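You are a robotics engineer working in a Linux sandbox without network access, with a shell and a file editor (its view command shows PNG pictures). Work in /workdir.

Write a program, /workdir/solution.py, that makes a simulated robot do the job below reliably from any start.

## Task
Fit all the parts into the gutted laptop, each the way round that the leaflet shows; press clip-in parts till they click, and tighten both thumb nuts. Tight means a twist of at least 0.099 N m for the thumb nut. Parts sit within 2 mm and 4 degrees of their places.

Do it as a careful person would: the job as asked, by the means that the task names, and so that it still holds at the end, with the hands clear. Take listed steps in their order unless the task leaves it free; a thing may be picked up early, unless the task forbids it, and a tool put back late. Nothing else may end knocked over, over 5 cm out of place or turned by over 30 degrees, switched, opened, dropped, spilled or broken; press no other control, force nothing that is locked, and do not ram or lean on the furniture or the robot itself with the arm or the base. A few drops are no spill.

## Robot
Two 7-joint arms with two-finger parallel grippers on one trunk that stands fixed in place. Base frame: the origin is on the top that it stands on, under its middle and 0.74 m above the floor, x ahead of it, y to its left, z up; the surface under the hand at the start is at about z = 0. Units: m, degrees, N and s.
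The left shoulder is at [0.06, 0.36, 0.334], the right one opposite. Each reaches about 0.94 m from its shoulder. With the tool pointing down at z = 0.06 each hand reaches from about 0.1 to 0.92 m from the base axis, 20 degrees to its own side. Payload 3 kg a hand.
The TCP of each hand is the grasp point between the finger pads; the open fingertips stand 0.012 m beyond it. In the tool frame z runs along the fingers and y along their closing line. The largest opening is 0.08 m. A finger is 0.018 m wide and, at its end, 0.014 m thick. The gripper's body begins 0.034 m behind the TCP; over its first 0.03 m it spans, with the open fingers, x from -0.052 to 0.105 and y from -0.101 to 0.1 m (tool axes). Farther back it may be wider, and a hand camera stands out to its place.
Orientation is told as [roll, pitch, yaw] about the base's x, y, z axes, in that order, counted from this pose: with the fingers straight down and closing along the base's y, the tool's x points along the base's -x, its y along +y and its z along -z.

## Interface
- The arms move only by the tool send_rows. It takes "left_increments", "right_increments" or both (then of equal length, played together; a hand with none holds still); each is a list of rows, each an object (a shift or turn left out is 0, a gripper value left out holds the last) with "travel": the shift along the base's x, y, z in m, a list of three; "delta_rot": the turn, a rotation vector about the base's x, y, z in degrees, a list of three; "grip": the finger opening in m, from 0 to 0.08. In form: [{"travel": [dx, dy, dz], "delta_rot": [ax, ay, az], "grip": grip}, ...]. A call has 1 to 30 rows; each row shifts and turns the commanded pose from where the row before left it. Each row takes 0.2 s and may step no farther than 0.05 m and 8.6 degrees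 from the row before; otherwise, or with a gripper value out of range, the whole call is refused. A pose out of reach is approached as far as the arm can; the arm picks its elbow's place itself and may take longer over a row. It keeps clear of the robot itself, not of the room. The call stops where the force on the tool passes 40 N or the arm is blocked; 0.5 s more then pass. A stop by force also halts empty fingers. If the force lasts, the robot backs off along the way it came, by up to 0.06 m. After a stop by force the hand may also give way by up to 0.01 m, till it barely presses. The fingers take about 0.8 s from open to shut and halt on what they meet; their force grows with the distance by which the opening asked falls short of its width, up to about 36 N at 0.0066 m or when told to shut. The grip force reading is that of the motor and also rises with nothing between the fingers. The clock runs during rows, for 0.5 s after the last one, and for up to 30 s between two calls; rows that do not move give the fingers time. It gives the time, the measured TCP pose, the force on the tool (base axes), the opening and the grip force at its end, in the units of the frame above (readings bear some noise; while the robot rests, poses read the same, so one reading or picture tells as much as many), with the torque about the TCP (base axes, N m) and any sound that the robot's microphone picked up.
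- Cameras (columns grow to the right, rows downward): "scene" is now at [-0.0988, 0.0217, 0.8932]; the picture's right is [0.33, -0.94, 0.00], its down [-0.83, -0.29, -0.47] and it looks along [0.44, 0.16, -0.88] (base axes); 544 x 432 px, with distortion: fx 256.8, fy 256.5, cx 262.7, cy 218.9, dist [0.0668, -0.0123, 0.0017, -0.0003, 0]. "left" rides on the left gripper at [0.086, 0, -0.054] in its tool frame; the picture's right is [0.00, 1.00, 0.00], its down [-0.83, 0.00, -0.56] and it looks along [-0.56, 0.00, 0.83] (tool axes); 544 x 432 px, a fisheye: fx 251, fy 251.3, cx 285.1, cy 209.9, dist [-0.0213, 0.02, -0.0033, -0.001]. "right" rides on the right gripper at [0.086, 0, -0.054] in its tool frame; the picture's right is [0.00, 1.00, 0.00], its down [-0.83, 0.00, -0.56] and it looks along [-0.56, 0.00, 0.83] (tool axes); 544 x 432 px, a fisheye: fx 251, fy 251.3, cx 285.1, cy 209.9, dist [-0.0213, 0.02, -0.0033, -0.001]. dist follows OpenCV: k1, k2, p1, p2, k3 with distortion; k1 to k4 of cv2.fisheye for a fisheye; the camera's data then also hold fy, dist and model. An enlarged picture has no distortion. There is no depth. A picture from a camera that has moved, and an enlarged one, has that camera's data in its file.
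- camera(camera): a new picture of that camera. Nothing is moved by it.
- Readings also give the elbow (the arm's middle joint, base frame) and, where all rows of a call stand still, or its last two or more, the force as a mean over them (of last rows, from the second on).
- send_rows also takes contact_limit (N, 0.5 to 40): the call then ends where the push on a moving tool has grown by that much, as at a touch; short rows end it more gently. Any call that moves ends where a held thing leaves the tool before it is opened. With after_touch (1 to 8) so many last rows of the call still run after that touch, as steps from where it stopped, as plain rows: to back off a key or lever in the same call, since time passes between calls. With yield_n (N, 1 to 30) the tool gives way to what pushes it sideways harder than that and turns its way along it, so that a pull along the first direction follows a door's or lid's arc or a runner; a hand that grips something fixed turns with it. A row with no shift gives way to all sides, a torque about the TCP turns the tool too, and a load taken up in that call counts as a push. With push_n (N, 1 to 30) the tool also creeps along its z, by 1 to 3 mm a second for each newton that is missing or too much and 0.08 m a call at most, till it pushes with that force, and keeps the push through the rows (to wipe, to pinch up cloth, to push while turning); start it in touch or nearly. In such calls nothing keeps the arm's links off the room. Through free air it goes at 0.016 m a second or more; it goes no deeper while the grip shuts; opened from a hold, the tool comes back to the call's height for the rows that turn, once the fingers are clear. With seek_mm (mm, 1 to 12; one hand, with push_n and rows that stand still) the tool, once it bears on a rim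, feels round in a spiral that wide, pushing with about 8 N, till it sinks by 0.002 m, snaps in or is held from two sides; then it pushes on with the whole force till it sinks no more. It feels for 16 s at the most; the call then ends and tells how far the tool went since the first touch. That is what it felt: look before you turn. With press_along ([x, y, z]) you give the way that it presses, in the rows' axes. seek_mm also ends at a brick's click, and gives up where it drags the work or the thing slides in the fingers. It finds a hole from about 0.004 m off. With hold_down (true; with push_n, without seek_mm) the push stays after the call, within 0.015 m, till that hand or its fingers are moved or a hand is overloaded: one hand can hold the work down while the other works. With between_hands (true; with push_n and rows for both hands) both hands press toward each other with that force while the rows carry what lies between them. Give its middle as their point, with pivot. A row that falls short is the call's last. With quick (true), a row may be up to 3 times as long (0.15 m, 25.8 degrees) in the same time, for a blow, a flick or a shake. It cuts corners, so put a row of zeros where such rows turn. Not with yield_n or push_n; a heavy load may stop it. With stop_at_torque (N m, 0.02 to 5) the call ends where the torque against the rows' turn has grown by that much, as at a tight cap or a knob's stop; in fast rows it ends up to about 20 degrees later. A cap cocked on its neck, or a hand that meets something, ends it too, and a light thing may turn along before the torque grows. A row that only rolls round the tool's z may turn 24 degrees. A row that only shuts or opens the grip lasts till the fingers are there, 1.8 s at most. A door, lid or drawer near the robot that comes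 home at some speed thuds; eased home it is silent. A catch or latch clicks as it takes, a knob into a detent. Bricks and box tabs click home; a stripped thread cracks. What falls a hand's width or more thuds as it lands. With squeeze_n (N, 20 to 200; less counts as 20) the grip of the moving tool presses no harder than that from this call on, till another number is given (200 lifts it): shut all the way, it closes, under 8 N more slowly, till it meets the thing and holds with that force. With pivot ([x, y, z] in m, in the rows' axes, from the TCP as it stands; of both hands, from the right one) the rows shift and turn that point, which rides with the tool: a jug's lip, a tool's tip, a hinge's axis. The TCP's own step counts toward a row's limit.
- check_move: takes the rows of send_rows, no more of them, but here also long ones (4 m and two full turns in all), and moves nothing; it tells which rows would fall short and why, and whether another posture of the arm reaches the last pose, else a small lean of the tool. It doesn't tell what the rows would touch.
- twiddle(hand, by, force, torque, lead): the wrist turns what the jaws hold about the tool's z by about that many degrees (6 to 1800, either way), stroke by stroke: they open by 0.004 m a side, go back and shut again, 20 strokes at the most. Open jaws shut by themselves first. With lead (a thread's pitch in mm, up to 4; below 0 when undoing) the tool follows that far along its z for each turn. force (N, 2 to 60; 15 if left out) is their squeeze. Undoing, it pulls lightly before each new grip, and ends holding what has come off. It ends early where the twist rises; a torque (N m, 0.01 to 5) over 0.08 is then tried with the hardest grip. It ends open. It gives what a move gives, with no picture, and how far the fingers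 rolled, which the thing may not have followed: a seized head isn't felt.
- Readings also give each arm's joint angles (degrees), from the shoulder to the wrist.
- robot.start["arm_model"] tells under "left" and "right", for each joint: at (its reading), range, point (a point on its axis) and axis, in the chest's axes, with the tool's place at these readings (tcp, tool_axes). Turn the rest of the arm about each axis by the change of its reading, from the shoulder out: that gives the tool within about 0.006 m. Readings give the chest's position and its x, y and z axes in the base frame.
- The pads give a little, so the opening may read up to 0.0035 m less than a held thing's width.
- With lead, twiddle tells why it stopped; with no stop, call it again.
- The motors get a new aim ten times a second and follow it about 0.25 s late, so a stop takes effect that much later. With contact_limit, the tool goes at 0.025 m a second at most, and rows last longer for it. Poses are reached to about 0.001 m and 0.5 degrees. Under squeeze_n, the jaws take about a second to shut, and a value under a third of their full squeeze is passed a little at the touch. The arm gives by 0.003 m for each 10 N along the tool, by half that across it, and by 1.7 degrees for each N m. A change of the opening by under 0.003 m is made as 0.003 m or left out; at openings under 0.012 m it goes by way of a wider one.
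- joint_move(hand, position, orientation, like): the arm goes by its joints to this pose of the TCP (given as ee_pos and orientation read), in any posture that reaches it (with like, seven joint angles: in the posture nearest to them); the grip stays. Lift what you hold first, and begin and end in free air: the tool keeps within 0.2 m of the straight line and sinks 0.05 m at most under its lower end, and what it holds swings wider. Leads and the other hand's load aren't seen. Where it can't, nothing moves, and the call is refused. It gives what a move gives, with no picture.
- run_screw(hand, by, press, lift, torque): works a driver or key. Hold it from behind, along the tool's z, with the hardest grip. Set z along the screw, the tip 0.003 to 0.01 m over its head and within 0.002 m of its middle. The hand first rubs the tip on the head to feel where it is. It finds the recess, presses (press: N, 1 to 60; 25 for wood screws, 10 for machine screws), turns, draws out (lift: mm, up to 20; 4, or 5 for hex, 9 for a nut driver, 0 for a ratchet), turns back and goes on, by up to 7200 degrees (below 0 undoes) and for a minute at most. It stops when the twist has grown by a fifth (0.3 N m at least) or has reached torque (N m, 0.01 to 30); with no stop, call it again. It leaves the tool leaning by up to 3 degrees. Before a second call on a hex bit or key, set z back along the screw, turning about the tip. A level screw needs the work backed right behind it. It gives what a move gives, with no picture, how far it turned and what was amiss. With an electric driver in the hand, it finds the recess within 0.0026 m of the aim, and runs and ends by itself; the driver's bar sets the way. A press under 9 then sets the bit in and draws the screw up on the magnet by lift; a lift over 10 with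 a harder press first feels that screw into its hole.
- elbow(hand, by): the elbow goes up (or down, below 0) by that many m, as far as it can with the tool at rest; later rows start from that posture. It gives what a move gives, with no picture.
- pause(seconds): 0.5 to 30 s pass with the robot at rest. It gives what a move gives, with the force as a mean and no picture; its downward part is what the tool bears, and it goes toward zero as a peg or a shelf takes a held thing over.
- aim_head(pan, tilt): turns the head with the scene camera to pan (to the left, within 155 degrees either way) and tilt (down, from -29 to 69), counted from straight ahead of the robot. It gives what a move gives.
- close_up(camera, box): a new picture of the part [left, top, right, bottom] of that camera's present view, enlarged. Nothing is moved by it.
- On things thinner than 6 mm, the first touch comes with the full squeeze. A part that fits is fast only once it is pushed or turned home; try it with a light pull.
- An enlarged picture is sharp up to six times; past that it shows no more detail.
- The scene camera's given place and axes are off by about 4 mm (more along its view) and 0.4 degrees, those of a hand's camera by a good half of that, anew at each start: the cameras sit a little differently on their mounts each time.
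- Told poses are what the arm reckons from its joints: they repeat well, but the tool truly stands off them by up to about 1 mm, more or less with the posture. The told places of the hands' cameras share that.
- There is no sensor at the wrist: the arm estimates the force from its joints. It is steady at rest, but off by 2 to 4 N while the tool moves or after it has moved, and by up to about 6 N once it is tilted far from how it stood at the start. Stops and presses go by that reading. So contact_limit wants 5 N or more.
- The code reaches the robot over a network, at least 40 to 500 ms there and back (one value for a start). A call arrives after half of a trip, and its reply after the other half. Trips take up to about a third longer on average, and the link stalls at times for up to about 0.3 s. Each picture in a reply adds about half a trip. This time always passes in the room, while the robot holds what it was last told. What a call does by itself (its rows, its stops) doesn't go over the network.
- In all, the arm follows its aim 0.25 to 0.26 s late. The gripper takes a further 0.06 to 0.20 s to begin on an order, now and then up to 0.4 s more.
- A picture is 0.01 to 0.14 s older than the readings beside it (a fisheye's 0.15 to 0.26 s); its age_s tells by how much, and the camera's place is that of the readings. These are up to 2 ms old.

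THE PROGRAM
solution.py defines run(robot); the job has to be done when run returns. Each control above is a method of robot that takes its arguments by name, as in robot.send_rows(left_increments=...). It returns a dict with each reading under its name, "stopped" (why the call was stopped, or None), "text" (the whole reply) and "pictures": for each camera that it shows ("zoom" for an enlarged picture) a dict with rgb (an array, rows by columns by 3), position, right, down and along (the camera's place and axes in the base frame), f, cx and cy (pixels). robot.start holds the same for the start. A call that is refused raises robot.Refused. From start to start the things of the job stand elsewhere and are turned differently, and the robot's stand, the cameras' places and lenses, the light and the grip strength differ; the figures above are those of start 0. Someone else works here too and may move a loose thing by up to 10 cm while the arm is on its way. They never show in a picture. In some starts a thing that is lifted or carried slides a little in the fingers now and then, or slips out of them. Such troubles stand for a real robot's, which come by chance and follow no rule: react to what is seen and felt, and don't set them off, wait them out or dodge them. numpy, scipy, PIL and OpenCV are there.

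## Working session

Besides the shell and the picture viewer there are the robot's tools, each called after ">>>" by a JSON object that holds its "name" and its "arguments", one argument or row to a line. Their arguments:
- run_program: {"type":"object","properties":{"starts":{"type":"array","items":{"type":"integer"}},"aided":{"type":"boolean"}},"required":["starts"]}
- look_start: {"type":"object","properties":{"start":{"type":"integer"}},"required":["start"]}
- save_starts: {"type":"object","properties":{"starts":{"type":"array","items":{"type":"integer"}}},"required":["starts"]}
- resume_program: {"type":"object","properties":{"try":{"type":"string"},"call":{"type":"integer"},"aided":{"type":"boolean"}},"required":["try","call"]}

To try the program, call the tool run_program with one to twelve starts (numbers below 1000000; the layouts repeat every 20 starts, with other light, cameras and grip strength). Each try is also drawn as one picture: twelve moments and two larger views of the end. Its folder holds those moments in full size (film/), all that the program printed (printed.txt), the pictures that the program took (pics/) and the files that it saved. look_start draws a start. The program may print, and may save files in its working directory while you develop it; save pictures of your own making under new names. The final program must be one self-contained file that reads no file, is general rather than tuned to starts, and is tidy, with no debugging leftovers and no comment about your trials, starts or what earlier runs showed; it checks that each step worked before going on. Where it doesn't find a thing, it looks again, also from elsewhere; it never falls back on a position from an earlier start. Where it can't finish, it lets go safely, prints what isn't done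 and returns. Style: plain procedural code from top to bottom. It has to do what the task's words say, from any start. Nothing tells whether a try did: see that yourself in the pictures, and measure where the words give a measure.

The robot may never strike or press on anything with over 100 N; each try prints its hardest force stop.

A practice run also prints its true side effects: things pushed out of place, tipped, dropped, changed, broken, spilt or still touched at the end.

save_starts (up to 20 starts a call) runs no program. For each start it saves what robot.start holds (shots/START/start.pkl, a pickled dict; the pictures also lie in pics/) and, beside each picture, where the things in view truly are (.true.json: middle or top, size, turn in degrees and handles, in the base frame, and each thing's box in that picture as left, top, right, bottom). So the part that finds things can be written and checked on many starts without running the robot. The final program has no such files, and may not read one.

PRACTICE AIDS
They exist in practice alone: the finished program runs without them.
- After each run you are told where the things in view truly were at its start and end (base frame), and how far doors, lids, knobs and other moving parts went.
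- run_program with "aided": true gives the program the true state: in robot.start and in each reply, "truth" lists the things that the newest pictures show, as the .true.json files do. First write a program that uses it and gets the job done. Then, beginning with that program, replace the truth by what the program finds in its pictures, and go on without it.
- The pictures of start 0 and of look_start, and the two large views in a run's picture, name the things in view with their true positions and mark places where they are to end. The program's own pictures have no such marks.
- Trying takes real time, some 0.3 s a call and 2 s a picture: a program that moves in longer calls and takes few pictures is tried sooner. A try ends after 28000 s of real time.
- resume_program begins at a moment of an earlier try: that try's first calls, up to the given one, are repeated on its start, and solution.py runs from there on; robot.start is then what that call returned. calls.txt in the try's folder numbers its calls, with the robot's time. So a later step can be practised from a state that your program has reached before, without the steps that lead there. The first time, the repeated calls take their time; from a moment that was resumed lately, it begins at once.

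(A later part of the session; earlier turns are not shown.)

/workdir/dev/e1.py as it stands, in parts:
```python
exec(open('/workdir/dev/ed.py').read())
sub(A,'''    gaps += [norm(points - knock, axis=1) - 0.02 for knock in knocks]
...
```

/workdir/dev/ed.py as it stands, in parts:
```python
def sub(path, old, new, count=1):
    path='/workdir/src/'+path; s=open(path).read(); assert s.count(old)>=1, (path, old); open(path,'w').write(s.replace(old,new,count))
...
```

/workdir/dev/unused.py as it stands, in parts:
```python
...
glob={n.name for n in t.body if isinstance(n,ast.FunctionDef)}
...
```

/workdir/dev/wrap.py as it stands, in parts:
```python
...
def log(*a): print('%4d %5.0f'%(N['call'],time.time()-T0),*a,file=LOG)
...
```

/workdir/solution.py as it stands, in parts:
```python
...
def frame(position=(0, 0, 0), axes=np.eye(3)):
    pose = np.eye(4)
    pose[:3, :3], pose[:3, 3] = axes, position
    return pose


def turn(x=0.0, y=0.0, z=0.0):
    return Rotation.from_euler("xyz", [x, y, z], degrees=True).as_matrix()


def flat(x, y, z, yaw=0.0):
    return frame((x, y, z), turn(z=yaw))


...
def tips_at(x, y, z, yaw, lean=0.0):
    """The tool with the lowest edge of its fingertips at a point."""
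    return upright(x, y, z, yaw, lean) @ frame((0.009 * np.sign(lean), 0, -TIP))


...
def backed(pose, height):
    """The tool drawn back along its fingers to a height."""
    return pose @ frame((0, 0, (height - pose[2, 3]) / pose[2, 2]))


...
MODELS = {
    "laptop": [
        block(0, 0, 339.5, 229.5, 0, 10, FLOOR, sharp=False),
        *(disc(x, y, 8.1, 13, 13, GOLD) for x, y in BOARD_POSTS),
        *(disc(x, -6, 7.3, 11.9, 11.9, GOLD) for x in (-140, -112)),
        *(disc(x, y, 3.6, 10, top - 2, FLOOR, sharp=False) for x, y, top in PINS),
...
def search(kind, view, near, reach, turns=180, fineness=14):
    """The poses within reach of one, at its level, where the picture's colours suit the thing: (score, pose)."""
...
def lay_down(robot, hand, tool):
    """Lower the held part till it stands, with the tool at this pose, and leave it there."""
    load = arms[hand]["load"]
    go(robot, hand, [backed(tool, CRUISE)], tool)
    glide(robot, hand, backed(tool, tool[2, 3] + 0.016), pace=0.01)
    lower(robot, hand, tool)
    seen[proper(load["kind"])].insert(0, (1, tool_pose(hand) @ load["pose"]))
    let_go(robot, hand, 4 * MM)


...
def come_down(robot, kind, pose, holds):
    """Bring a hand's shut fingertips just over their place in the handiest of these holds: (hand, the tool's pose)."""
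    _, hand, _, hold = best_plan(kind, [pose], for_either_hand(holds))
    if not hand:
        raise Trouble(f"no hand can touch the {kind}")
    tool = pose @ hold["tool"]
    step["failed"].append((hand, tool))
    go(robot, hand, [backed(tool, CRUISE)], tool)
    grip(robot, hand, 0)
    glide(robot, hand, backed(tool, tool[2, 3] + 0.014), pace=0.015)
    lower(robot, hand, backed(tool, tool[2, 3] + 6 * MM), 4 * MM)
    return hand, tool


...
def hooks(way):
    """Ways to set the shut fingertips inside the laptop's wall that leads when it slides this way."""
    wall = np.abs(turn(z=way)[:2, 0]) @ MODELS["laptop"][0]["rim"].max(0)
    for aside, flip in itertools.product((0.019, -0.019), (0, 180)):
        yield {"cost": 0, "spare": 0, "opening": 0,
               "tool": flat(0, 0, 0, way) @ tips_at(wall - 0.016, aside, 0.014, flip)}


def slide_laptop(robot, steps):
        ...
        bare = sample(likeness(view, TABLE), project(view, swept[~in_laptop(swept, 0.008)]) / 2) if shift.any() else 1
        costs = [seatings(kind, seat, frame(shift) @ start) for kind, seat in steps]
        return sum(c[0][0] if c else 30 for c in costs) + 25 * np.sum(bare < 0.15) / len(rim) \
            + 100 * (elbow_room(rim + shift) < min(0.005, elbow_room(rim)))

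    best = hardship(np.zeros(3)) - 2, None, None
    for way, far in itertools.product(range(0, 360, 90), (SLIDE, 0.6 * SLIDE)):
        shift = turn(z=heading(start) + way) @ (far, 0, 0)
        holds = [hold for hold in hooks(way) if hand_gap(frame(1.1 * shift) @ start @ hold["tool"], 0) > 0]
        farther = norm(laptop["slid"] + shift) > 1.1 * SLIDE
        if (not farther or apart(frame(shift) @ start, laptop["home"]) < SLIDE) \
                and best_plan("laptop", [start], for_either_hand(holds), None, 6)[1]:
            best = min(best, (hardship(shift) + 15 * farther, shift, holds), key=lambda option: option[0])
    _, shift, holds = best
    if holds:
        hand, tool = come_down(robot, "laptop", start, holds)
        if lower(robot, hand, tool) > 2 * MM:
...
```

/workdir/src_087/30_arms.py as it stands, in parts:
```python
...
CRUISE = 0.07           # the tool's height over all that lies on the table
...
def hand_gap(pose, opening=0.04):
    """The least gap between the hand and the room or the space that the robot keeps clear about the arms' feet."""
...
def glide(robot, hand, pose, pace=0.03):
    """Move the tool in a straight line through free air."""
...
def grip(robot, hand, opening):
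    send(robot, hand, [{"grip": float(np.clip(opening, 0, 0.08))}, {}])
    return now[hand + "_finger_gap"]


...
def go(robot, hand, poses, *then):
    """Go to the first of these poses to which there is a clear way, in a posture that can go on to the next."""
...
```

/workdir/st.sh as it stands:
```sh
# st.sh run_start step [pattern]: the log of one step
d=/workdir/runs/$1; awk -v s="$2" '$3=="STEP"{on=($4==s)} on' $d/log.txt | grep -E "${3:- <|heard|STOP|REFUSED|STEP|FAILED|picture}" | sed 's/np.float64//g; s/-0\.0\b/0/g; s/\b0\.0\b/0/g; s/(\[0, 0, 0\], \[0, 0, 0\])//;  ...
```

```bash
cd /workdir && python - <<'EOF'
import glob,re,collections
C=collections.Counter()
for f in glob.glob('runs/0[678]*_start*/log.txt'):
    L=open(f).read().split('\n'); step=None; hook=None; stop=False; active=False
    for l in L:
        s=re.search(r' STEP (\d+)',l)
        if s: step=int(s[1])
        if '<best_plan' in l:
            h=re.search(r"\((-?[\d.]+ -?[\d.]+) 26.70",l); hook=h[1] if h else None
        if '<come_down' in l: active=hook; stop=False
        if 'STOP' in l and 'limit' in l: stop=True
        if '<slide_laptop' in l and active:
            C[(active,'covers in' if step>13 else 'no covers',stop)]+=1; active=None
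        if '<press' in l or '<draw_out' in l: active=None
for k,v in sorted(C.items()): print(k,v)
EOF
python - <<'EOF'
exec(open('/workdir/dev/ed.py').read())
sub(H,'''    """Ways to set the shut fingertips inside the laptop's wall that leads when it slides this way."""
    wall = np.abs(turn(z=way)[:2, 0]) @ MODELS["laptop"][0]["rim"].max(0)
    for aside, flip in itertools.product((0.019, -0.019), (0, 180)):
        yield {"cost": 0, "spare": 0, "opening": 0,
               "tool": flat(0, 0, 0, way) @ tips_at(wall - 0.016, aside, 0.014, flip)}
''','''    """Ways to set the fingertips inside the wall that leads when the laptop slides this way, astride its boss."""
    wall = np.abs(turn(z=way)[:2, 0]) @ MODELS["laptop"][0]["rim"].max(0)
    for flip in (0, 180):
        yield {"cost": 0, "spare": 0, "opening": 0.016,
               "tool": flat(0, 0, 0, way) @ tips_at(wall - 0.016, 0, 0.014, flip)}
''')
sub(H,'''    """Bring a hand's shut fingertips just over their place in the handiest of these holds: (hand, the tool's pose)."""''','''    """Bring a hand's fingertips just over their place in the handiest of these holds: (hand, the tool's pose)."""''')
sub(H,'''    go(robot, hand, [backed(tool, CRUISE)], tool)
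    grip(robot, hand, 0)
    glide(robot, hand, backed(tool, tool[2, 3] + 0.014), pace=0.015)''','''    go(robot, hand, [backed(tool, CRUISE)], tool)
    grip(robot, hand, hold["opening"])
    glide(robot, hand, backed(tool, tool[2, 3] + 0.014), pace=0.015)''')
sub(H,'''if hand_gap(frame(1.1 * shift) @ start @ hold["tool"], 0) > 0]''','''if hand_gap(frame(1.1 * shift) @ start @ hold["tool"], 0.02) > 0]''')
EOF
sh build.sh; python dev/unused.py; sed -n '/^def hand_gap/,/^def /p' src/30_arms.py; cp whole.py solution.py
```

```text
('-19.00 98.75', 'covers in', False) 44
('-19.00 98.75', 'covers in', True) 22
('-19.00 98.75', 'no covers', False) 2
('-19.00 98.75', 'no covers', True) 1
('153.75 19.00', 'covers in', False) 3
('19.00 98.75', 'covers in', False) 2
('19.00 98.75', 'covers in', True) 1
unused global run
long [] 2043 lines
def hand_gap(pose, opening=0.04):
    """The least gap between the hand and the room or the space that the robot keeps clear about the arms' feet."""
    fingers = [(x, side * (opening / 2 + y), TIP - 0.004, 0.004) for x in (-0.005, 0.005) for y in (0.004, 0.01)
               for side in (1, -1)]
    own, feet = np.vstack([HAND_BALLS, fingers]), np.vstack([arms[hand]["resting"][:3] for hand in HANDS])
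    own[:, :3] = carry(pose, own[:, :3])
    return min((room_gap(own[:, :3]) - own[:, 3]).min(), between(own, feet) - KEPT_CLEAR)


def postures(hand, pose, *then, swings=PLAIN + FLIPPED, spare=-2 * MM):
```

>>> {"name": "run_program", "arguments": {
  "starts": [190,195,205,189,197,199,203,182,167,174,185,178]
}}

```text
start 190: the program ran to its end; ended at 4364 s after 2311 calls; force stops 0; side effects: none; picture: runs/088_start190/film.png
truly, at the start (base frame, m): gutted laptop middle [0.289, 0.047, 0.009], turned -90.0 degrees; main board middle [0.291, 0.545, 0.016], turned -40.0 degrees; heat sink middle [0.351, 0.315, 0.009], turned -81.0 degrees; cooling fan middle [0.345, 0.482, 0.005], turned -81.0 degrees; port board middle [0.453, -0.299, 0.005], turned 17.0 degrees; laptop speaker middle [0.353, -0.449, 0.005], turned -113.0 degrees; laptop speaker middle [0.45, -0.199, 0.005], turned 46.0 degrees; processor middle [0.204, -0.274, 0.015], turned -88.0 degrees; ram module middle [0.195, -0.2, 0.016], turned -88.0 degrees; ram module middle [0.257, -0.198, 0.016], turned -88.0 degrees; solid state stick middle [0.263, -0.295, 0.016], turned -88.0 degrees; wifi card middle [0.207, -0.334, 0.016], turned -88.0 degrees; coin cell middle [0.262, -0.368, 0.016], turned -88.0 degrees; thumb nut middle [0.101, 0.027, 0.005], turned 97.0 degrees; charging jack middle [0.134, -0.081, 0.006], turned -49.0 degrees; hinge cover middle [0.074, -0.219, 0.005], turned -47.0 degrees
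truly, at the end (base frame, m): gutted laptop middle [0.289, 0.047, 0.009], turned -90.0 degrees; main board middle [0.323, 0.016, 0.022], turned -90.0 degrees; heat sink middle [0.346, 0.134, 0.019], turned -90.0 degrees; cooling fan middle [0.342, 0.17, 0.015], turned -90.0 degrees; port board middle [0.283, 0.255, 0.01], turned -87.0 degrees; laptop speaker middle [0.218, 0.195, 0.015], turned -91.0 degrees; laptop speaker middle [0.22, -0.101, 0.015], turned 91.0 degrees; ram module middle [0.299, -0.022, 0.02], turned -90.0 degrees; ram module middle [0.349, -0.022, 0.02], turned -90.0 degrees; solid state stick middle [0.283, 0.072, 0.02], turned -90.0 degrees; wifi card middle [0.352, -0.073, 0.02], turned -90.0 degrees; coin cell middle [0.302, -0.073, 0.02], turned -117.0 degrees; thumb nut middle [0.369, 0.084, 0.028], turned 175.0 degrees; charging jack middle [0.362, -0.11, 0.016], turned -90.0 degrees; hinge cover middle [0.393, 0.105, 0.015], turned -90.0 degrees; hinge cover middle [0.394, -0.009, 0.015], turned -90.0 degrees
FAILED 8 port board
8 port board does not lie right in its place.; 8 port board is not where it was. x6; 8 Looking all over table for port board. x11; 8 port board is nowhere to be seen. x3

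start 195: the program ran to its end; ended at 3184 s after 1910 calls; force stops 0; side effects: none; picture: runs/088_start195/film.png
truly, at the start (base frame, m): gutted laptop middle [0.282, 0.206, 0.009], turned -91.0 degrees; main board middle [0.275, 0.706, 0.015], turned 146.0 degrees; heat sink middle [0.331, 0.481, 0.009], turned -95.0 degrees; cooling fan middle [0.378, 0.695, 0.005], turned 7.0 degrees; port board middle [0.303, -0.131, 0.005], turned -106.0 degrees; laptop speaker middle [0.463, -0.188, 0.005], turned -49.0 degrees; laptop speaker middle [0.337, -0.037, 0.005], turned 159.0 degrees; processor middle [0.148, -0.118, 0.015], turned -92.0 degrees; ram module middle [0.144, -0.044, 0.016], turned -92.0 degrees; ram module middle [0.206, -0.045, 0.016], turned -92.0 degrees; solid state stick middle [0.205, -0.143, 0.016], turned -92.0 degrees; wifi card middle [0.146, -0.178, 0.016], turned -92.0 degrees; coin cell middle [0.199, -0.215, 0.016], turned -92.0 degrees; thumb nut middle [0.512, -0.096, 0.005], turned -5.0 degrees; hinge cover middle [0.403, -0.151, 0.005], turned 105.0 degrees; hinge cover middle [0.29, -0.267, 0.005], turned -138.0 degrees
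truly, at the end (base frame, m): gutted laptop middle [0.283, 0.209, 0.009], turned -91.0 degrees; main board middle [0.317, 0.177, 0.022], turned -91.0 degrees; heat sink middle [0.342, 0.295, 0.019], turned -91.0 degrees; cooling fan middle [0.339, 0.331, 0.015], turned -91.0 degrees; port board middle [0.279, 0.346, 0.017], turned -91.0 degrees; laptop speaker middle [0.211, 0.062, 0.015], turned -91.0 degrees; laptop speaker middle [0.215, 0.357, 0.015], turned -91.0 degrees; ram module middle [0.292, 0.139, 0.02], turned -91.0 degrees; ram module middle [0.342, 0.138, 0.02], turned -91.0 degrees; solid state stick middle [0.278, 0.233, 0.02], turned -91.0 degrees; wifi card middle [0.343, 0.087, 0.02], turned -91.0 degrees; thumb nut middle [0.304, 0.245, 0.028], turned 125.0 degrees; hinge cover middle [0.387, 0.15, 0.015], turned 89.0 degrees; hinge cover middle [0.389, 0.264, 0.015], turned -91.0 degrees; slim hard disk middle [0.212, 0.125, 0.014], turned -91.0 degrees; flat battery pack middle [0.214, 0.254, 0.015], turned -91.0 degrees
5 ram module is not where it was.; 5 fingers met something on their way to ram module. x4

start 205: the program ran to its end; ended at 3237 s after 1720 calls; force stops 0; side effects: none; picture: runs/088_start205/film.png
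truly, at the start (base frame, m): gutted laptop middle [0.359, 0.303, 0.009], turned -89.0 degrees; main board middle [0.269, 0.786, 0.009], turned -8.0 degrees; heat sink middle [0.412, 0.62, 0.009], turned -107.0 degrees; cooling fan middle [0.449, 0.77, 0.005], turned 24.0 degrees; port board middle [0.503, -0.081, 0.005], turned 82.0 degrees; laptop speaker middle [0.569, 0.282, 0.005], turned -109.0 degrees; laptop speaker middle [0.459, -0.183, 0.005], turned 147.0 degrees; processor middle [0.251, -0.015, 0.015], turned -94.0 degrees; ram module middle [0.25, 0.06, 0.016], turned -94.0 degrees; ram module middle [0.312, 0.056, 0.016], turned -94.0 degrees; solid state stick middle [0.308, -0.042, 0.016], turned -94.0 degrees; wifi card middle [0.248, -0.075, 0.016], turned -94.0 degrees; coin cell middle [0.299, -0.114, 0.016], turned -94.0 degrees; thumb nut middle [0.171, 0.015, 0.005], turned -130.0 degrees; charging jack middle [0.273, -0.175, 0.006], turned 55.0 degrees; hinge cover middle [0.089, 0.133, 0.005], turned -48.0 degrees
truly, at the end (base frame, m): gutted laptop middle [0.359, 0.304, 0.009], turned -89.0 degrees; main board middle [0.393, 0.273, 0.022], turned -89.0 degrees; heat sink middle [0.415, 0.391, 0.019], turned -89.0 degrees; cooling fan middle [0.411, 0.428, 0.015], turned -89.0 degrees; port board middle [0.351, 0.441, 0.017], turned -89.0 degrees; laptop speaker middle [0.292, 0.155, 0.015], turned 91.0 degrees; laptop speaker middle [0.287, 0.451, 0.015], turned 91.0 degrees; processor middle [0.408, 0.341, 0.019], turned -89.0 degrees; ram module middle [0.37, 0.234, 0.02], turned -89.0 degrees; ram module middle [0.42, 0.235, 0.02], turned -89.0 degrees; solid state stick middle [0.352, 0.328, 0.02], turned -89.0 degrees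; wifi card middle [0.423, 0.184, 0.02], turned -89.0 degrees; coin cell middle [0.373, 0.183, 0.02], turned -93.0 degrees; thumb nut middle [0.438, 0.342, 0.028], turned 65.0 degrees; charging jack middle [0.434, 0.148, 0.016], turned -88.0 degrees; hinge cover middle [0.465, 0.249, 0.015], turned -89.0 degrees

start 189: the program ran to its end; ended at 3005 s after 1695 calls; force stops 5, the hardest at 40 N; side effects: none; picture: runs/088_start189/film.png
truly, at the start (base frame, m): gutted laptop middle [0.318, 0.51, 0.009], turned -89.0 degrees; main board middle [0.148, 0.834, 0.016], turned -16.0 degrees; heat sink middle [0.411, 0.814, 0.009], turned -100.0 degrees; cooling fan middle [0.228, 0.99, 0.005], turned -127.0 degrees; port board middle [0.524, 0.022, 0.005], turned -128.0 degrees; laptop speaker middle [0.489, 0.323, 0.005], turned -77.0 degrees; laptop speaker middle [0.367, -0.025, 0.005], turned 92.0 degrees; processor middle [0.228, 0.169, 0.015], turned -95.0 degrees; ram module middle [0.229, 0.243, 0.016], turned -95.0 degrees; ram module middle [0.291, 0.238, 0.016], turned -95.0 degrees; solid state stick middle [0.284, 0.14, 0.016], turned -95.0 degrees; wifi card middle [0.223, 0.109, 0.016], turned -95.0 degrees; coin cell middle [0.274, 0.069, 0.016], turned -95.0 degrees; thumb nut middle [0.443, 0.152, 0.005], turned 83.0 degrees; charging jack middle [0.439, 0.212, 0.006], turned -140.0 degrees; hinge cover middle [0.378, 0.047, 0.005], turned -20.0 degrees
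truly, at the end (base frame, m): gutted laptop middle [0.355, 0.511, 0.009], turned -88.0 degrees; main board middle [0.39, 0.48, 0.022], turned -88.0 degrees; heat sink middle [0.41, 0.598, 0.019], turned -88.0 degrees; cooling fan middle [0.406, 0.636, 0.015], turned -88.0 degrees; port board middle [0.345, 0.648, 0.017], turned -87.0 degrees; laptop speaker middle [0.289, 0.361, 0.015], turned 91.0 degrees; laptop speaker middle [0.281, 0.657, 0.015], turned 92.0 degrees; processor middle [0.404, 0.548, 0.019], turned -88.0 degrees; ram module middle [0.367, 0.441, 0.02], turned -88.0 degrees; ram module middle [0.417, 0.443, 0.02], turned -88.0 degrees; solid state stick middle [0.349, 0.535, 0.02], turned -88.0 degrees; wifi card middle [0.421, 0.392, 0.02], turned -88.0 degrees; coin cell middle [0.371, 0.39, 0.02], turned 115.0 degrees; thumb nut middle [0.374, 0.548, 0.028], turned 68.0 degrees; charging jack middle [0.432, 0.355, 0.016], turned -88.0 degrees; hinge cover middle [0.462, 0.457, 0.015], turned 92.0 degrees
0 right hand has no clear way to its aim. x3; 17 left hand was stopped: stopped in row 4 (left hand): held th

start 197: the program ran to its end; ended at 2971 s after 1888 calls; force stops 2, the hardest at 40 N; side effects: none; picture: runs/088_start197/film.png
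truly, at the start (base frame, m): gutted laptop middle [0.325, 0.42, 0.009], turned -90.0 degrees; main board middle [0.207, 0.735, 0.018], turned -158.0 degrees; heat sink middle [0.438, 0.689, 0.009], turned -106.0 degrees; cooling fan middle [0.403, 0.876, 0.005], turned 6.0 degrees; port board middle [0.052, 0.166, 0.005], turned -114.0 degrees; laptop speaker middle [0.486, 0.099, 0.005], turned -89.0 degrees; laptop speaker middle [0.138, 0.267, 0.005], turned 4.0 degrees; processor middle [0.249, 0.088, 0.015], turned -90.0 degrees; ram module middle [0.243, 0.162, 0.016], turned -90.0 degrees; ram module middle [0.305, 0.162, 0.016], turned -90.0 degrees; solid state stick middle [0.307, 0.064, 0.016], turned -90.0 degrees; wifi card middle [0.249, 0.028, 0.016], turned -90.0 degrees; coin cell middle [0.303, -0.008, 0.016], turned -90.0 degrees; thumb nut middle [0.506, 0.046, 0.005], turned -42.0 degrees; thumb nut middle [0.539, 0.193, 0.005], turned -80.0 degrees; charging jack middle [0.467, 0.199, 0.006], turned -108.0 degrees
truly, at the end (base frame, m): gutted laptop middle [0.367, 0.422, 0.009], turned -90.0 degrees; main board middle [0.401, 0.391, 0.022], turned -90.0 degrees; heat sink middle [0.424, 0.509, 0.019], turned -90.0 degrees; cooling fan middle [0.42, 0.546, 0.015], turned -90.0 degrees; port board middle [0.36, 0.559, 0.017], turned -89.0 degrees; laptop speaker middle [0.298, 0.273, 0.015], turned -90.0 degrees; laptop speaker middle [0.296, 0.569, 0.015], turned 90.0 degrees; processor middle [0.417, 0.459, 0.019], turned -89.0 degrees; ram module middle [0.377, 0.353, 0.02], turned -90.0 degrees; ram module middle [0.427, 0.353, 0.02], turned -90.0 degrees; solid state stick middle [0.361, 0.446, 0.02], turned -89.0 degrees; wifi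 card middle [0.43, 0.302, 0.02], turned -90.0 degrees; coin cell middle [0.38, 0.302, 0.02], turned -88.0 degrees; thumb nut middle [0.387, 0.459, 0.028], turned -57.0 degrees; thumb nut middle [0.447, 0.459, 0.028], turned 146.0 degrees; charging jack middle [0.44, 0.265, 0.016], turned -90.0 degrees
8 right arm was stopped: stopped (right hand): held thing left; 8 fingers met something on their way to port board. x2; 8 left hand was stopped: stopped in row 4 (left hand): held th; 8 port board is not where it was.; 8 port board has slid too far in fingers.; 10 left arm was stopped: stopped (left hand): held thing left t

start 199: the program ran to its end; ended at 3132 s after 1749 calls; force stops 0; side effects: none; picture: runs/088_start199/film.png
truly, at the start (base frame, m): gutted laptop middle [0.317, 0.313, 0.009], turned -87.0 degrees; main board middle [0.369, 0.779, 0.016], turned -81.0 degrees; heat sink middle [0.41, 0.585, 0.009], turned -90.0 degrees; cooling fan middle [0.379, 0.709, 0.005], turned -85.0 degrees; port board middle [0.523, -0.006, 0.005], turned 98.0 degrees; laptop speaker middle [0.448, -0.124, 0.005], turned 98.0 degrees; laptop speaker middle [0.652, 0.039, 0.005], turned 109.0 degrees; processor middle [0.249, -0.012, 0.015], turned -90.0 degrees; ram module middle [0.243, 0.062, 0.016], turned -90.0 degrees; ram module middle [0.305, 0.062, 0.016], turned -90.0 degrees; solid state stick middle [0.307, -0.036, 0.016], turned -90.0 degrees; wifi card middle [0.249, -0.072, 0.016], turned -90.0 degrees; coin cell middle [0.303, -0.108, 0.016], turned -90.0 degrees; thumb nut middle [0.593, 0.147, 0.005], turned 99.0 degrees; thumb nut middle [0.48, 0.418, 0.005], turned 172.0 degrees; charging jack middle [0.46, -0.045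, 0.006], turned -100.0 degrees
truly, at the end (base frame, m): gutted laptop middle [0.358, 0.316, 0.009], turned -86.0 degrees; main board middle [0.394, 0.286, 0.022], turned -86.0 degrees; heat sink middle [0.409, 0.406, 0.019], turned -86.0 degrees; cooling fan middle [0.403, 0.442, 0.015], turned -86.0 degrees; port board middle [0.342, 0.452, 0.017], turned -85.0 degrees; laptop speaker middle [0.277, 0.458, 0.015], turned -86.0 degrees; laptop speaker middle [0.299, 0.163, 0.015], turned -87.0 degrees; ram module middle [0.373, 0.247, 0.02], turned -86.0 degrees; ram module middle [0.423, 0.25, 0.02], turned -86.0 degrees; solid state stick middle [0.35, 0.339, 0.02], turned -86.0 degrees; wifi card middle [0.428, 0.2, 0.02], turned -86.0 degrees; coin cell middle [0.379, 0.196, 0.02], turned -85.0 degrees; thumb nut middle [0.375, 0.353, 0.028], turned -64.0 degrees; thumb nut middle [0.435, 0.357, 0.028], turned 164.0 degrees; charging jack middle [0.441, 0.163, 0.016], turned -86.0 degrees; hinge cover middle [0.458, 0.38, 0.015], turned -86.0 degrees
11 thumb nut is not where it was.

start 203: the program ran to its end; ended at 3108 s after 1750 calls; force stops 2, the hardest at 40 N; side effects: none; picture: runs/088_start203/film.png
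truly, at the start (base frame, m): gutted laptop middle [0.314, 0.307, 0.009], turned -84.0 degrees; main board middle [0.37, 0.798, 0.015], turned -62.0 degrees; heat sink middle [0.399, 0.591, 0.009], turned -76.0 degrees; cooling fan middle [0.395, 0.715, 0.005], turned -86.0 degrees; port board middle [0.189, -0.179, 0.005], turned -180.0 degrees; laptop speaker middle [0.672, 0.173, 0.005], turned 44.0 degrees; laptop speaker middle [0.474, -0.061, 0.005], turned -111.0 degrees; processor middle [0.252, -0.027, 0.015], turned -89.0 degrees; ram module middle [0.245, 0.047, 0.016], turned -89.0 degrees; ram module middle [0.307, 0.048, 0.016], turned -89.0 degrees; solid state stick middle [0.31, -0.05, 0.016], turned -89.0 degrees; wifi card middle [0.253, -0.087, 0.016], turned -89.0 degrees; coin cell middle [0.307, -0.122, 0.016], turned -89.0 degrees; thumb nut middle [0.564, 0.029, 0.005], turned 115.0 degrees; thumb nut middle [0.391, -0.169, 0.005], turned 146.0 degrees; charging jack middle [0.525, 0.044, 0.006], turned -143.0 degrees
truly, at the end (base frame, m): gutted laptop middle [0.351, 0.313, 0.009], turned -83.0 degrees; main board middle [0.389, 0.284, 0.022], turned -83.0 degrees; heat sink middle [0.398, 0.405, 0.019], turned -83.0 degrees; cooling fan middle [0.39, 0.441, 0.015], turned -84.0 degrees; port board middle [0.329, 0.448, 0.017], turned -82.0 degrees; laptop speaker middle [0.298, 0.157, 0.015], turned -83.0 degrees; laptop speaker middle [0.264, 0.451, 0.015], turned 96.0 degrees; processor middle [0.397, 0.354, 0.019], turned -83.0 degrees; ram module middle [0.369, 0.244, 0.02], turned -83.0 degrees; ram module middle [0.419, 0.25, 0.02], turned -83.0 degrees; solid state stick middle [0.342, 0.335, 0.02], turned -83.0 degrees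; wifi card middle [0.427, 0.199, 0.02], turned -84.0 degrees; coin cell middle [0.377, 0.194, 0.02], turned -83.0 degrees; thumb nut middle [0.367, 0.35, 0.028], turned -167.0 degrees; thumb nut middle [0.426, 0.357, 0.028], turned -133.0 degrees; charging jack middle [0.441, 0.164, 0.016], turned -83.0 degrees

start 182: the program ran to its end; ended at 3257 s after 1805 calls; force stops 0; side effects: none; picture: runs/088_start182/film.png
truly, at the start (base frame, m): gutted laptop middle [0.315, 0.211, 0.009], turned -88.0 degrees; main board middle [0.353, 0.708, 0.017], turned 1.0 degrees; heat sink middle [0.417, 0.508, 0.009], turned -125.0 degrees; port board middle [0.65, -0.04, 0.005], turned 178.0 degrees; laptop speaker middle [0.658, -0.126, 0.005], turned 117.0 degrees; laptop speaker middle [0.503, 0.012, 0.005], turned 105.0 degrees; processor middle [0.247, -0.118, 0.015], turned -91.0 degrees; ram module middle [0.243, -0.044, 0.016], turned -91.0 degrees; ram module middle [0.305, -0.046, 0.016], turned -91.0 degrees; solid state stick middle [0.305, -0.144, 0.016], turned -91.0 degrees; wifi card middle [0.246, -0.178, 0.016], turned -91.0 degrees; coin cell middle [0.299, -0.216, 0.016], turned -91.0 degrees; thumb nut middle [0.513, 0.163, 0.005], turned -116.0 degrees; hinge cover middle [0.407, -0.112, 0.005], turned 74.0 degrees; hinge cover middle [0.392, -0.023, 0.005], turned 111.0 degrees; slim hard disk middle [0.322, -0.34, 0.004], turned 4.0 degrees
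truly, at the end (base frame, m): gutted laptop middle [0.356, 0.215, 0.009], turned -88.0 degrees; main board middle [0.392, 0.185, 0.022], turned -88.0 degrees; heat sink middle [0.412, 0.303, 0.019], turned -88.0 degrees; cooling fan middle [0.406, 0.34, 0.015], turned -88.0 degrees; port board middle [0.345, 0.352, 0.017], turned -86.0 degrees; laptop speaker middle [0.292, 0.065, 0.015], turned -88.0 degrees; laptop speaker middle [0.281, 0.361, 0.015], turned 92.0 degrees; ram module middle [0.369, 0.146, 0.02], turned -88.0 degrees; ram module middle [0.419, 0.147, 0.02], turned -88.0 degrees; solid state stick middle [0.35, 0.239, 0.02], turned -88.0 degrees; wifi card middle [0.422, 0.097, 0.02], turned -89.0 degrees; thumb nut middle [0.375, 0.252, 0.028], turned 20.0 degrees; hinge cover middle [0.463, 0.162, 0.015], turned 92.0 degrees; hinge cover middle [0.459, 0.276, 0.015], turned 92.0 degrees; slim hard disk middle [0.29, 0.128, 0.014], turned -88.0 degrees; flat battery pack middle [0.285, 0.257, 0.015], turned -88.0 degrees

start 167: the program ran to its end; ended at 3033 s after 1762 calls; force stops 3, the hardest at 40 N; side effects: none; picture: runs/088_start167/film.png
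truly, at the start (base frame, m): gutted laptop middle [0.331, 0.413, 0.009], turned -91.0 degrees; main board middle [0.082, 0.644, 0.009], turned -97.0 degrees; heat sink middle [0.432, 0.68, 0.009], turned -84.0 degrees; cooling fan middle [0.446, 0.82, 0.005], turned 88.0 degrees; port board middle [0.339, -0.066, 0.005], turned -7.0 degrees; laptop speaker middle [0.44, 0.046, 0.005], turned -145.0 degrees; laptop speaker middle [0.095, 0.031, 0.005], turned -57.0 degrees; processor middle [0.249, 0.088, 0.015], turned -90.0 degrees; ram module middle [0.243, 0.162, 0.016], turned -90.0 degrees; ram module middle [0.305, 0.162, 0.016], turned -90.0 degrees; solid state stick middle [0.307, 0.064, 0.016], turned -90.0 degrees; wifi card middle [0.249, 0.028, 0.016], turned -90.0 degrees; coin cell middle [0.303, -0.008, 0.016], turned -90.0 degrees; thumb nut middle [0.128, 0.215, 0.005], turned -151.0 degrees; thumb nut middle [0.606, -0.012, 0.005], turned -149.0 degrees; charging jack middle [0.184, 0.059, 0.006], turned 53.0 degrees
truly, at the end (base frame, m): gutted laptop middle [0.369, 0.413, 0.009], turned -90.0 degrees; main board middle [0.403, 0.381, 0.022], turned -90.0 degrees; heat sink middle [0.427, 0.499, 0.019], turned -90.0 degrees; cooling fan middle [0.424, 0.535, 0.015], turned -90.0 degrees; port board middle [0.364, 0.55, 0.017], turned -90.0 degrees; laptop speaker middle [0.3, 0.561, 0.015], turned -90.0 degrees; laptop speaker middle [0.299, 0.265, 0.015], turned -90.0 degrees; processor middle [0.419, 0.449, 0.019], turned -90.0 degrees; ram module middle [0.379, 0.343, 0.02], turned -90.0 degrees; ram module middle [0.429, 0.343, 0.02], turned -90.0 degrees; solid state stick middle [0.363, 0.437, 0.02], turned -90.0 degrees; wifi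 card middle [0.431, 0.292, 0.02], turned -90.0 degrees; coin cell middle [0.381, 0.292, 0.02], turned -90.0 degrees; thumb nut middle [0.449, 0.449, 0.028], turned -71.0 degrees; thumb nut middle [0.389, 0.449, 0.028], turned -167.0 degrees; charging jack middle [0.441, 0.254, 0.016], turned -91.0 degrees
9 heat sink has slid too far in fingers.

start 174: the program ran to its end; ended at 2911 s after 1818 calls; force stops 5, the hardest at 40 N; side effects: none; picture: runs/088_start174/film.png
truly, at the start (base frame, m): gutted laptop middle [0.324, 0.324, 0.009], turned -89.0 degrees; main board middle [0.234, 0.754, 0.018], turned 76.0 degrees; heat sink middle [0.431, 0.594, 0.009], turned -105.0 degrees; cooling fan middle [0.427, 0.819, 0.005], turned 167.0 degrees; port board middle [0.407, -0.003, 0.005], turned -126.0 degrees; laptop speaker middle [0.512, -0.089, 0.005], turned -3.0 degrees; laptop speaker middle [0.427, 0.086, 0.005], turned 86.0 degrees; processor middle [0.249, -0.012, 0.015], turned -90.0 degrees; ram module middle [0.243, 0.062, 0.016], turned -90.0 degrees; ram module middle [0.305, 0.062, 0.016], turned -90.0 degrees; solid state stick middle [0.307, -0.036, 0.016], turned -90.0 degrees; wifi card middle [0.249, -0.072, 0.016], turned -90.0 degrees; coin cell middle [0.303, -0.108, 0.016], turned -90.0 degrees; thumb nut middle [0.554, 0.235, 0.005], turned -85.0 degrees; charging jack middle [0.691, 0.17, 0.006], turned -122.0 degrees; hinge cover middle [0.08, -0.087, 0.005], turned -159.0 degrees
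truly, at the end (base frame, m): gutted laptop middle [0.365, 0.326, 0.009], turned -89.0 degrees; main board middle [0.4, 0.294, 0.022], turned -89.0 degrees; heat sink middle [0.421, 0.414, 0.019], turned -89.0 degrees; cooling fan middle [0.416, 0.45, 0.015], turned -89.0 degrees; port board middle [0.356, 0.463, 0.017], turned -88.0 degrees; laptop speaker middle [0.298, 0.176, 0.015], turned 91.0 degrees; laptop speaker middle [0.292, 0.472, 0.015], turned -89.0 degrees; ram module middle [0.377, 0.256, 0.02], turned -89.0 degrees; ram module middle [0.426, 0.257, 0.02], turned -89.0 degrees; solid state stick middle [0.359, 0.35, 0.02], turned -89.0 degrees; wifi card middle [0.429, 0.206, 0.02], turned -89.0 degrees; thumb nut middle [0.444, 0.363, 0.028], turned -132.0 degrees; charging jack middle [0.441, 0.169, 0.016], turned -89.0 degrees; hinge cover middle [0.472, 0.271, 0.015], turned -89.0 degrees; hinge cover middle [0.469, 0.385, 0.015], turned -89.0 degrees; slim hard disk middle [0.297, 0.239, 0.014], turned -89.0 degrees
11 fingers did not close on thumb nut.

start 185: the program ran to its end; ended at 3238 s after 1762 calls; force stops 0; side effects: none; picture: runs/088_start185/film.png
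truly, at the start (base frame, m): gutted laptop middle [0.359, 0.304, 0.009], turned -89.0 degrees; main board middle [0.268, 0.786, 0.009], turned -8.0 degrees; heat sink middle [0.411, 0.62, 0.009], turned -107.0 degrees; cooling fan middle [0.449, 0.771, 0.005], turned 24.0 degrees; port board middle [0.503, -0.081, 0.005], turned 82.0 degrees; laptop speaker middle [0.569, 0.282, 0.005], turned -108.0 degrees; laptop speaker middle [0.459, -0.183, 0.005], turned 147.0 degrees; processor middle [0.251, -0.015, 0.015], turned -93.0 degrees; ram module middle [0.25, 0.06, 0.016], turned -93.0 degrees; ram module middle [0.312, 0.056, 0.016], turned -93.0 degrees; solid state stick middle [0.308, -0.042, 0.016], turned -93.0 degrees; wifi card middle [0.248, -0.074, 0.016], turned -93.0 degrees; coin cell middle [0.299, -0.114, 0.016], turned -93.0 degrees; thumb nut middle [0.171, 0.015, 0.005], turned -130.0 degrees; charging jack middle [0.273, -0.175, 0.006], turned 55.0 degrees; hinge cover middle [0.089, 0.133, 0.005], turned -48.0 degrees
truly, at the end (base frame, m): gutted laptop middle [0.359, 0.306, 0.009], turned -89.0 degrees; main board middle [0.394, 0.274, 0.022], turned -89.0 degrees; heat sink middle [0.415, 0.393, 0.019], turned -89.0 degrees; cooling fan middle [0.411, 0.43, 0.015], turned -89.0 degrees; port board middle [0.351, 0.443, 0.017], turned -89.0 degrees; laptop speaker middle [0.291, 0.156, 0.015], turned 91.0 degrees; laptop speaker middle [0.287, 0.452, 0.015], turned 90.0 degrees; processor middle [0.409, 0.342, 0.019], turned -89.0 degrees; ram module middle [0.37, 0.236, 0.02], turned -89.0 degrees; ram module middle [0.42, 0.236, 0.02], turned -89.0 degrees; solid state stick middle [0.353, 0.329, 0.02], turned -89.0 degrees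; wifi card middle [0.423, 0.185, 0.02], turned -89.0 degrees; coin cell middle [0.373, 0.185, 0.02], turned -93.0 degrees; thumb nut middle [0.379, 0.342, 0.028], turned -147.0 degrees; charging jack middle [0.434, 0.149, 0.016], turned -89.0 degrees; hinge cover middle [0.465, 0.25, 0.015], turned -89.0 degrees
10 thumb nut is not where it was.

start 178: the program ran to its end; ended at 2920 s after 1718 calls; force stops 0; side effects: none; picture: runs/088_start178/film.png
truly, at the start (base frame, m): gutted laptop middle [0.285, 0.26, 0.009], turned -90.0 degrees; main board middle [0.263, 0.683, 0.019], turned 176.0 degrees; heat sink middle [0.357, 0.536, 0.009], turned -95.0 degrees; cooling fan middle [0.355, 0.683, 0.005], turned -144.0 degrees; port board middle [0.328, 0.034, 0.005], turned -119.0 degrees; laptop speaker middle [0.566, 0.005, 0.005], turned 147.0 degrees; laptop speaker middle [0.114, -0.101, 0.005], turned 88.0 degrees; processor middle [0.201, -0.054, 0.015], turned -90.0 degrees; ram module middle [0.194, 0.02, 0.016], turned -90.0 degrees; ram module middle [0.256, 0.021, 0.016], turned -90.0 degrees; solid state stick middle [0.259, -0.077, 0.016], turned -90.0 degrees; wifi card middle [0.201, -0.114, 0.016], turned -90.0 degrees; thumb nut middle [0.336, -0.214, 0.005], turned 76.0 degrees; thumb nut middle [0.381, -0.139, 0.005], turned -61.0 degrees; charging jack middle [0.457, -0.193, 0.006], turned 25.0 degrees; hinge cover middle [0.258, -0.229, 0.005], turned 133.0 degrees
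truly, at the end (base frame, m): gutted laptop middle [0.286, 0.263, 0.009], turned -90.0 degrees; main board middle [0.32, 0.231, 0.022], turned -90.0 degrees; heat sink middle [0.344, 0.35, 0.019], turned -90.0 degrees; cooling fan middle [0.339, 0.386, 0.015], turned -90.0 degrees; port board middle [0.279, 0.4, 0.017], turned -90.0 degrees; laptop speaker middle [0.215, 0.41, 0.015], turned -90.0 degrees; laptop speaker middle [0.216, 0.114, 0.015], turned -90.0 degrees; ram module middle [0.296, 0.193, 0.02], turned -90.0 degrees; ram module middle [0.346, 0.193, 0.02], turned -90.0 degrees; solid state stick middle [0.28, 0.287, 0.02], turned -90.0 degrees; wifi card middle [0.349, 0.142, 0.02], turned -90.0 degrees; thumb nut middle [0.306, 0.299, 0.028], turned 12.0 degrees; charging jack middle [0.358, 0.105, 0.016], turned -90.0 degrees; hinge cover middle [0.391, 0.32, 0.015], turned -90.0 degrees; hinge cover middle [0.391, 0.206, 0.015], turned 90.0 degrees; slim hard disk middle [0.216, 0.178, 0.014], turned -90.0 degrees
```

```bash
cd /workdir && cp runs/087_start188/solution.py solution.py; for d in runs/088_start*; do grep -n "STOP" $d/log.txt | grep "limit" | cut -c1-175 | sed "s|^|${d#runs/088_} |"; grep "heard: pop" $d/log.txt | cut -c1-100; done; grep -h "AGAIN" runs/088_start*/log.txt | awk '{print $4,$5,$6}' | sort | uniq -c
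```

```text
start167 1952:1324  1325 send l  ([43.8, -0.3, 0.0], [0.0, 0.0, -0.0]) t 2348.9 (438.3 411.2 25.7) [-0.1, 0.5, -0.5] F [-0.1, -0.2, 0.5] gap 0.0159 gf 0.1 STOP stopped in row 10 (left 
start167 1953:1325  1327 send l  ([35.1, -0.3, 0.0], [-0.0, -0.0, -0.0]) t 2352.2 (456.0 411.9 26.9) [-0.1, 1.2, -0.4] F [-2.5, 0.1, 1.4] gap 0.0159 gf 0.0 STOP stopped in row 13 (left
start167 1954:1326  1329 send l  ([17.4, -0.1, 0.0], [0.0, 0.0, -0.0]) t 2354.4 (462.1 411.7 27.0) [-0.2, 1.8, -0.3] F [-0.2, 1.1, 0.2] gap 0.0159 gf 0.0 STOP stopped in row 8 (left ha
start174 2078:1429  1342 send l  ([44.1, 0.8, 0.0], [0.0, 0.0, -0.0]) t 2384.4 (438.4 326.4 26.1) [-0.3, 1.0, 1.1] F [-1.9, 0.9, 1.0] gap 0.016 gf 0.1 STOP stopped in row 15 (left hand
start174 2079:1430  1344 send l  ([28.0, 0.5, 0.0], [0.0, 0.0, -0.0]) t 2386.1 (442.2 326.2 25.8) [-0.2, 1.4, 1.2] F [-3.5, 1.8, 2.2] gap 0.016 gf 0.1 STOP stopped in row 6 (left hand)
start174 2080:1431  1345 send l  ([24.2, 0.4, 0.0], [0.0, -0.0, -0.0]) t 2388.2 (448.5 325.9 26.0) [-0.2, 1.9, 1.2] F [-1.8, 0.7, 1.2] gap 0.016 gf 0.1 STOP stopped in row 7 (left hand
start174 2081:1432  1346 send l  ([17.9, 0.3, 0.0], [0.0, -0.0, -0.0]) t 2389.9 (449.8 325.9 26.7) [-0.2, 2.5, 1.2] F [-3.2, -0.3, 1.3] gap 0.016 gf 0.0 STOP stopped in row 6 (left han
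start174 2587:1786  1607 send l  ([-0.1, 0.1, -1.6], [0, 0, 0]) t 2876.0 (468.8 384.3 32.9) [0.3, -0.4, -58.7] F [-3.9, -1.1, 1.4] gap 0.0027 gf 0.2 STOP stopped in row 3 (left hand): 
start189 1838:1234  1257 send l  ([43.8, 1.1, 0.0], [-0.0, 0.0, -0.0]) t 2298.6 (450.9 514.9 26.4) [-0.3, 0.7, 1.6] F [0.1, 0.1, 0.1] gap 0.0164 gf 0.0 STOP stopped in row 21 (left han
start189 1840:1236  1259 send l  ([4.7, 0.1, 0.0], [-0.0, 0.0, 0.0]) t 2302.0 (457.5 514.9 26.2) [-0.5, 1.4, 1.8] F [0.5, -0.8, -0.1] gap 0.0164 gf 0.1 STOP stopped in row 3 (left hand
start189 1842:1238  1261 send l  ([3.8, 0.1, 0.0], [0.0, 0.0, 0.0]) t 2304.8 (458.9 514.7 26.1) [-0.6, 2.0, 1.8] F [0.8, -1.2, 0.3] gap 0.0164 gf 0.1 STOP stopped in row 3 (left hand):
start189 2118:1423  1389 send l  ([0.0, 0.0, -2.5], [0.0, 0.0, -0.0]) t 2596.5 (281.6 551.6 33.3) [0.0, 14.7, 31.1] F [1.2, -0.7, -0.2] gap 0.01 gf 0.0 STOP stopped in row 4 (left hand
start189 2426:1637  1562 send l  ([-0.5, 0.0, -1.1], [0, 0, 0]) t 2933.0 (462.4 457.8 33.2) [0.7, -0.1, -88.6] F [2.3, -1.4, -0.6] gap 0.0 gf 0.1 STOP stopped in row 4 (left hand): the
start197 2126:1430  1325 send l  ([44.2, 0.4, 0.0], [0.0, 0.0, 0.0]) t 2329.8 (430.1 423.2 26.6) [-0.5, 0.6, 0.6] F [0.0, -2.3, -0.1] gap 0.0161 gf 0.0 STOP stopped in row 8 (left hand
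start197 2127:1431  1327 send l  ([38.8, 0.3, 0.0], [-0.0, 0.0, 0.0]) t 2332.7 (442.7 422.8 26.6) [-0.7, 1.3, 0.4] F [0.7, -1.2, 1.2] gap 0.0161 gf 0.2 STOP stopped in row 12 (left han
start203 2075:1410  1362 send l  ([0.0, 0.0, -1.5], [0.0, 0.0, -0.0]) t 2557.8 (284.6 286.6 26.3) [-0.1, 0.2, -83.5] F [4.4, -3.3, 3.7] gap 0.0555 gf 30.6 STOP stopped in row 3 (left h
start203 2483:1708  1591 send l  ([-0.4, -0.1, -0.6], [0, 0, 0]) t 3051.1 (449.2 380.4 32.8) [0.8, 0.0, -83.2] F [1.2, -1.2, 0.7] gap 0.0 gf 0.0 STOP stopped in row 4 (left hand): the 
     24 hinge cover True
     12 main board True
```

```bash
cd /workdir && W=210 sh st.sh 088_start190 8 | grep -v "clear_place" | head -130 | tail -95
```

```text
886 <pick TROUBLE the port board is not where it was
886 <fit_part TROUBLE the port board is not where it was
889 picture 157 right [0.282 0.255 0.003] 0.16
892 picture 158 right [0.282 0.255 0.003] 0.16
897 picture 159 left [0.291 0.543 0. ] 0.16
899 picture 160 left [0.291 0.543 0. ] 0.16
901 picture 161 left [0.47 0.506 0. ] 0.27
903 picture 162 left [0.232 0.506 0. ] 0.27
905 picture 163 left [0.47 0.226 0. ] 0.27
908 picture 164 left [0.232 0.226 0. ] 0.27
912 picture 165 right [ 0.47 -0.054 0. ] 0.27
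915 picture 166 right [ 0.092 -0.054 0. ] 0.27
917 picture 167 right [ 0.47 -0.334 0. ] 0.27
920 picture 168 right [ 0.232 -0.334 0. ] 0.27
923 picture 169 right [ 0.47 -0.614 0. ] 0.27
926 picture 170 right [ 0.092 -0.614 0. ] 0.27
931 picture 171 right [ 0.47 -0.894 0. ] 0.27
933 picture 172 right [ 0.092 -0.894 0. ] 0.27
937 picture 173 right [ 0.281 0.257 -0.001] 0.16
937 <locate ('port board', '(282.96 254.68 -0.52 | 0.00 -0.00 -87.39)')
937 <best_plan (3.1, 'right', -87, '(10.50 -0.00 15.20 | 180.00 0.00 -0.00)', True, 30)
937 <best_plan None
942 picture 174 right [0.283 0.249 0.001] 0.05053981343517147
942 <pick TROUBLE the port board is not where it was
942 <fit_part TROUBLE the port board is not where it was
948 picture 175 left [0.47 0.506 0. ] 0.27
950 picture 176 left [0.232 0.506 0. ] 0.27
952 picture 177 left [0.47 0.226 0. ] 0.27
955 picture 178 left [0.232 0.226 0. ] 0.27
959 picture 179 right [ 0.47 -0.054 0. ] 0.27
962 picture 180 right [ 0.092 -0.054 0. ] 0.27
964 picture 181 right [ 0.47 -0.334 0. ] 0.27
967 picture 182 right [ 0.232 -0.334 0. ] 0.27
970 picture 183 right [ 0.47 -0.614 0. ] 0.27
973 picture 184 right [ 0.092 -0.614 0. ] 0.27
978 picture 185 right [ 0.47 -0.894 0. ] 0.27
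980 picture 186 right [ 0.092 -0.894 0. ] 0.27
984 picture 187 right [ 0.28 0.257 -0.001] 0.16
987 picture 188 right [ 0.28 0.257 -0.001] 0.16
992 picture 189 left [0.47 0.506 0. ] 0.27
995 picture 190 left [0.232 0.506 0. ] 0.27
997 picture 191 left [0.47 0.226 0. ] 0.27
999 picture 192 left [0.232 0.226 0. ] 0.27
1003 picture 193 right [ 0.47 -0.054 0. ] 0.27
1006 picture 194 right [ 0.092 -0.054 0. ] 0.27
1008 picture 195 right [ 0.47 -0.334 0. ] 0.27
1011 picture 196 right [ 0.232 -0.334 0. ] 0.27
1014 picture 197 right [ 0.47 -0.614 0. ] 0.27
1017 picture 198 right [ 0.092 -0.614 0. ] 0.27
1022 picture 199 right [ 0.47 -0.894 0. ] 0.27
1024 picture 200 right [ 0.092 -0.894 0. ] 0.27
1024 <locate TROUBLE the port board is nowhere to be seen
1024 <fit_part TROUBLE the port board is nowhere to be seen
1028 picture 201 left [0.47 0.506 0. ] 0.27
1030 picture 202 left [0.232 0.506 0. ] 0.27
1032 picture 203 left [0.47 0.226 0. ] 0.27
1035 picture 204 left [0.232 0.226 0. ] 0.27
1039 picture 205 right [ 0.47 -0.054 0. ] 0.27
1042 picture 206 right [ 0.092 -0.054 0. ] 0.27
1044 picture 207 right [ 0.47 -0.334 0. ] 0.27
1047 picture 208 right [ 0.232 -0.334 0. ] 0.27
1050 picture 209 right [ 0.47 -0.614 0. ] 0.27
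1053 picture 210 right [ 0.092 -0.614 0. ] 0.27
1058 picture 211 right [ 0.47 -0.894 0. ] 0.27
1060 picture 212 right [ 0.092 -0.894 0. ] 0.27
1064 picture 213 right [ 0.281 0.257 -0.001] 0.16
1064 <locate ('port board', '(283.04 254.98 -0.53 | 0.00 0.00 -87.42)')
1064 <best_plan (4.9, 'right', -87, '(10.50 0.00 15.20 | 180.00 0.00 180.00)', True, 30)
1064 <best_plan None
1068 picture 214 right [0.283 0.249 0.001] 0.05053981343517147
1068 <pick TROUBLE the port board is not where it was
1068 <fit_part TROUBLE the port board is not where it was
1071 picture 215 right [0.282 0.255 0.004] 0.16
1074 picture 216 right [0.282 0.255 0.004] 0.16
1079 picture 217 left [0.47 0.506 0. ] 0.27
1081 picture 218 left [0.232 0.506 0. ] 0.27
1083 picture 219 left [0.47 0.226 0. ] 0.27
1086 picture 220 left [0.232 0.226 0. ] 0.27
1090 picture 221 right [ 0.47 -0.054 0. ] 0.27
1093 picture 222 right [ 0.092 -0.054 0. ] 0.27
1095 picture 223 right [ 0.47 -0.334 0. ] 0.27
1098 picture 224 right [ 0.232 -0.334 0. ] 0.27
1101 picture 225 right [ 0.47 -0.614 0. ] 0.27
1104 picture 226 right [ 0.092 -0.614 0. ] 0.27
1109 picture 227 right [ 0.47 -0.894 0. ] 0.27
1111 picture 228 right [ 0.092 -0.894 0. ] 0.27
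1115 picture 229 right [ 0.281 0.257 -0. ] 0.16
1115 <locate ('port board', '(283.12 254.93 -0.52 | 0.00 -0.00 -87.44)')
1115 <best_plan (5.8, 'right', -87, '(10.50 -0.00 15.20 | 180.00 0.00 -0.00)', True, 30)
1115 <best_plan None
1120 picture 230 right [0.283 0.249 0.001] 0.05053981343517147
1120 <pick TROUBLE the port board is not where it was
1120 <fit_part TROUBLE the port board is not where it was
1126 picture 231 left [0.47 0.506 0. ] 0.27
1128 picture 232 left [0.232 0.506 0. ] 0.27
```

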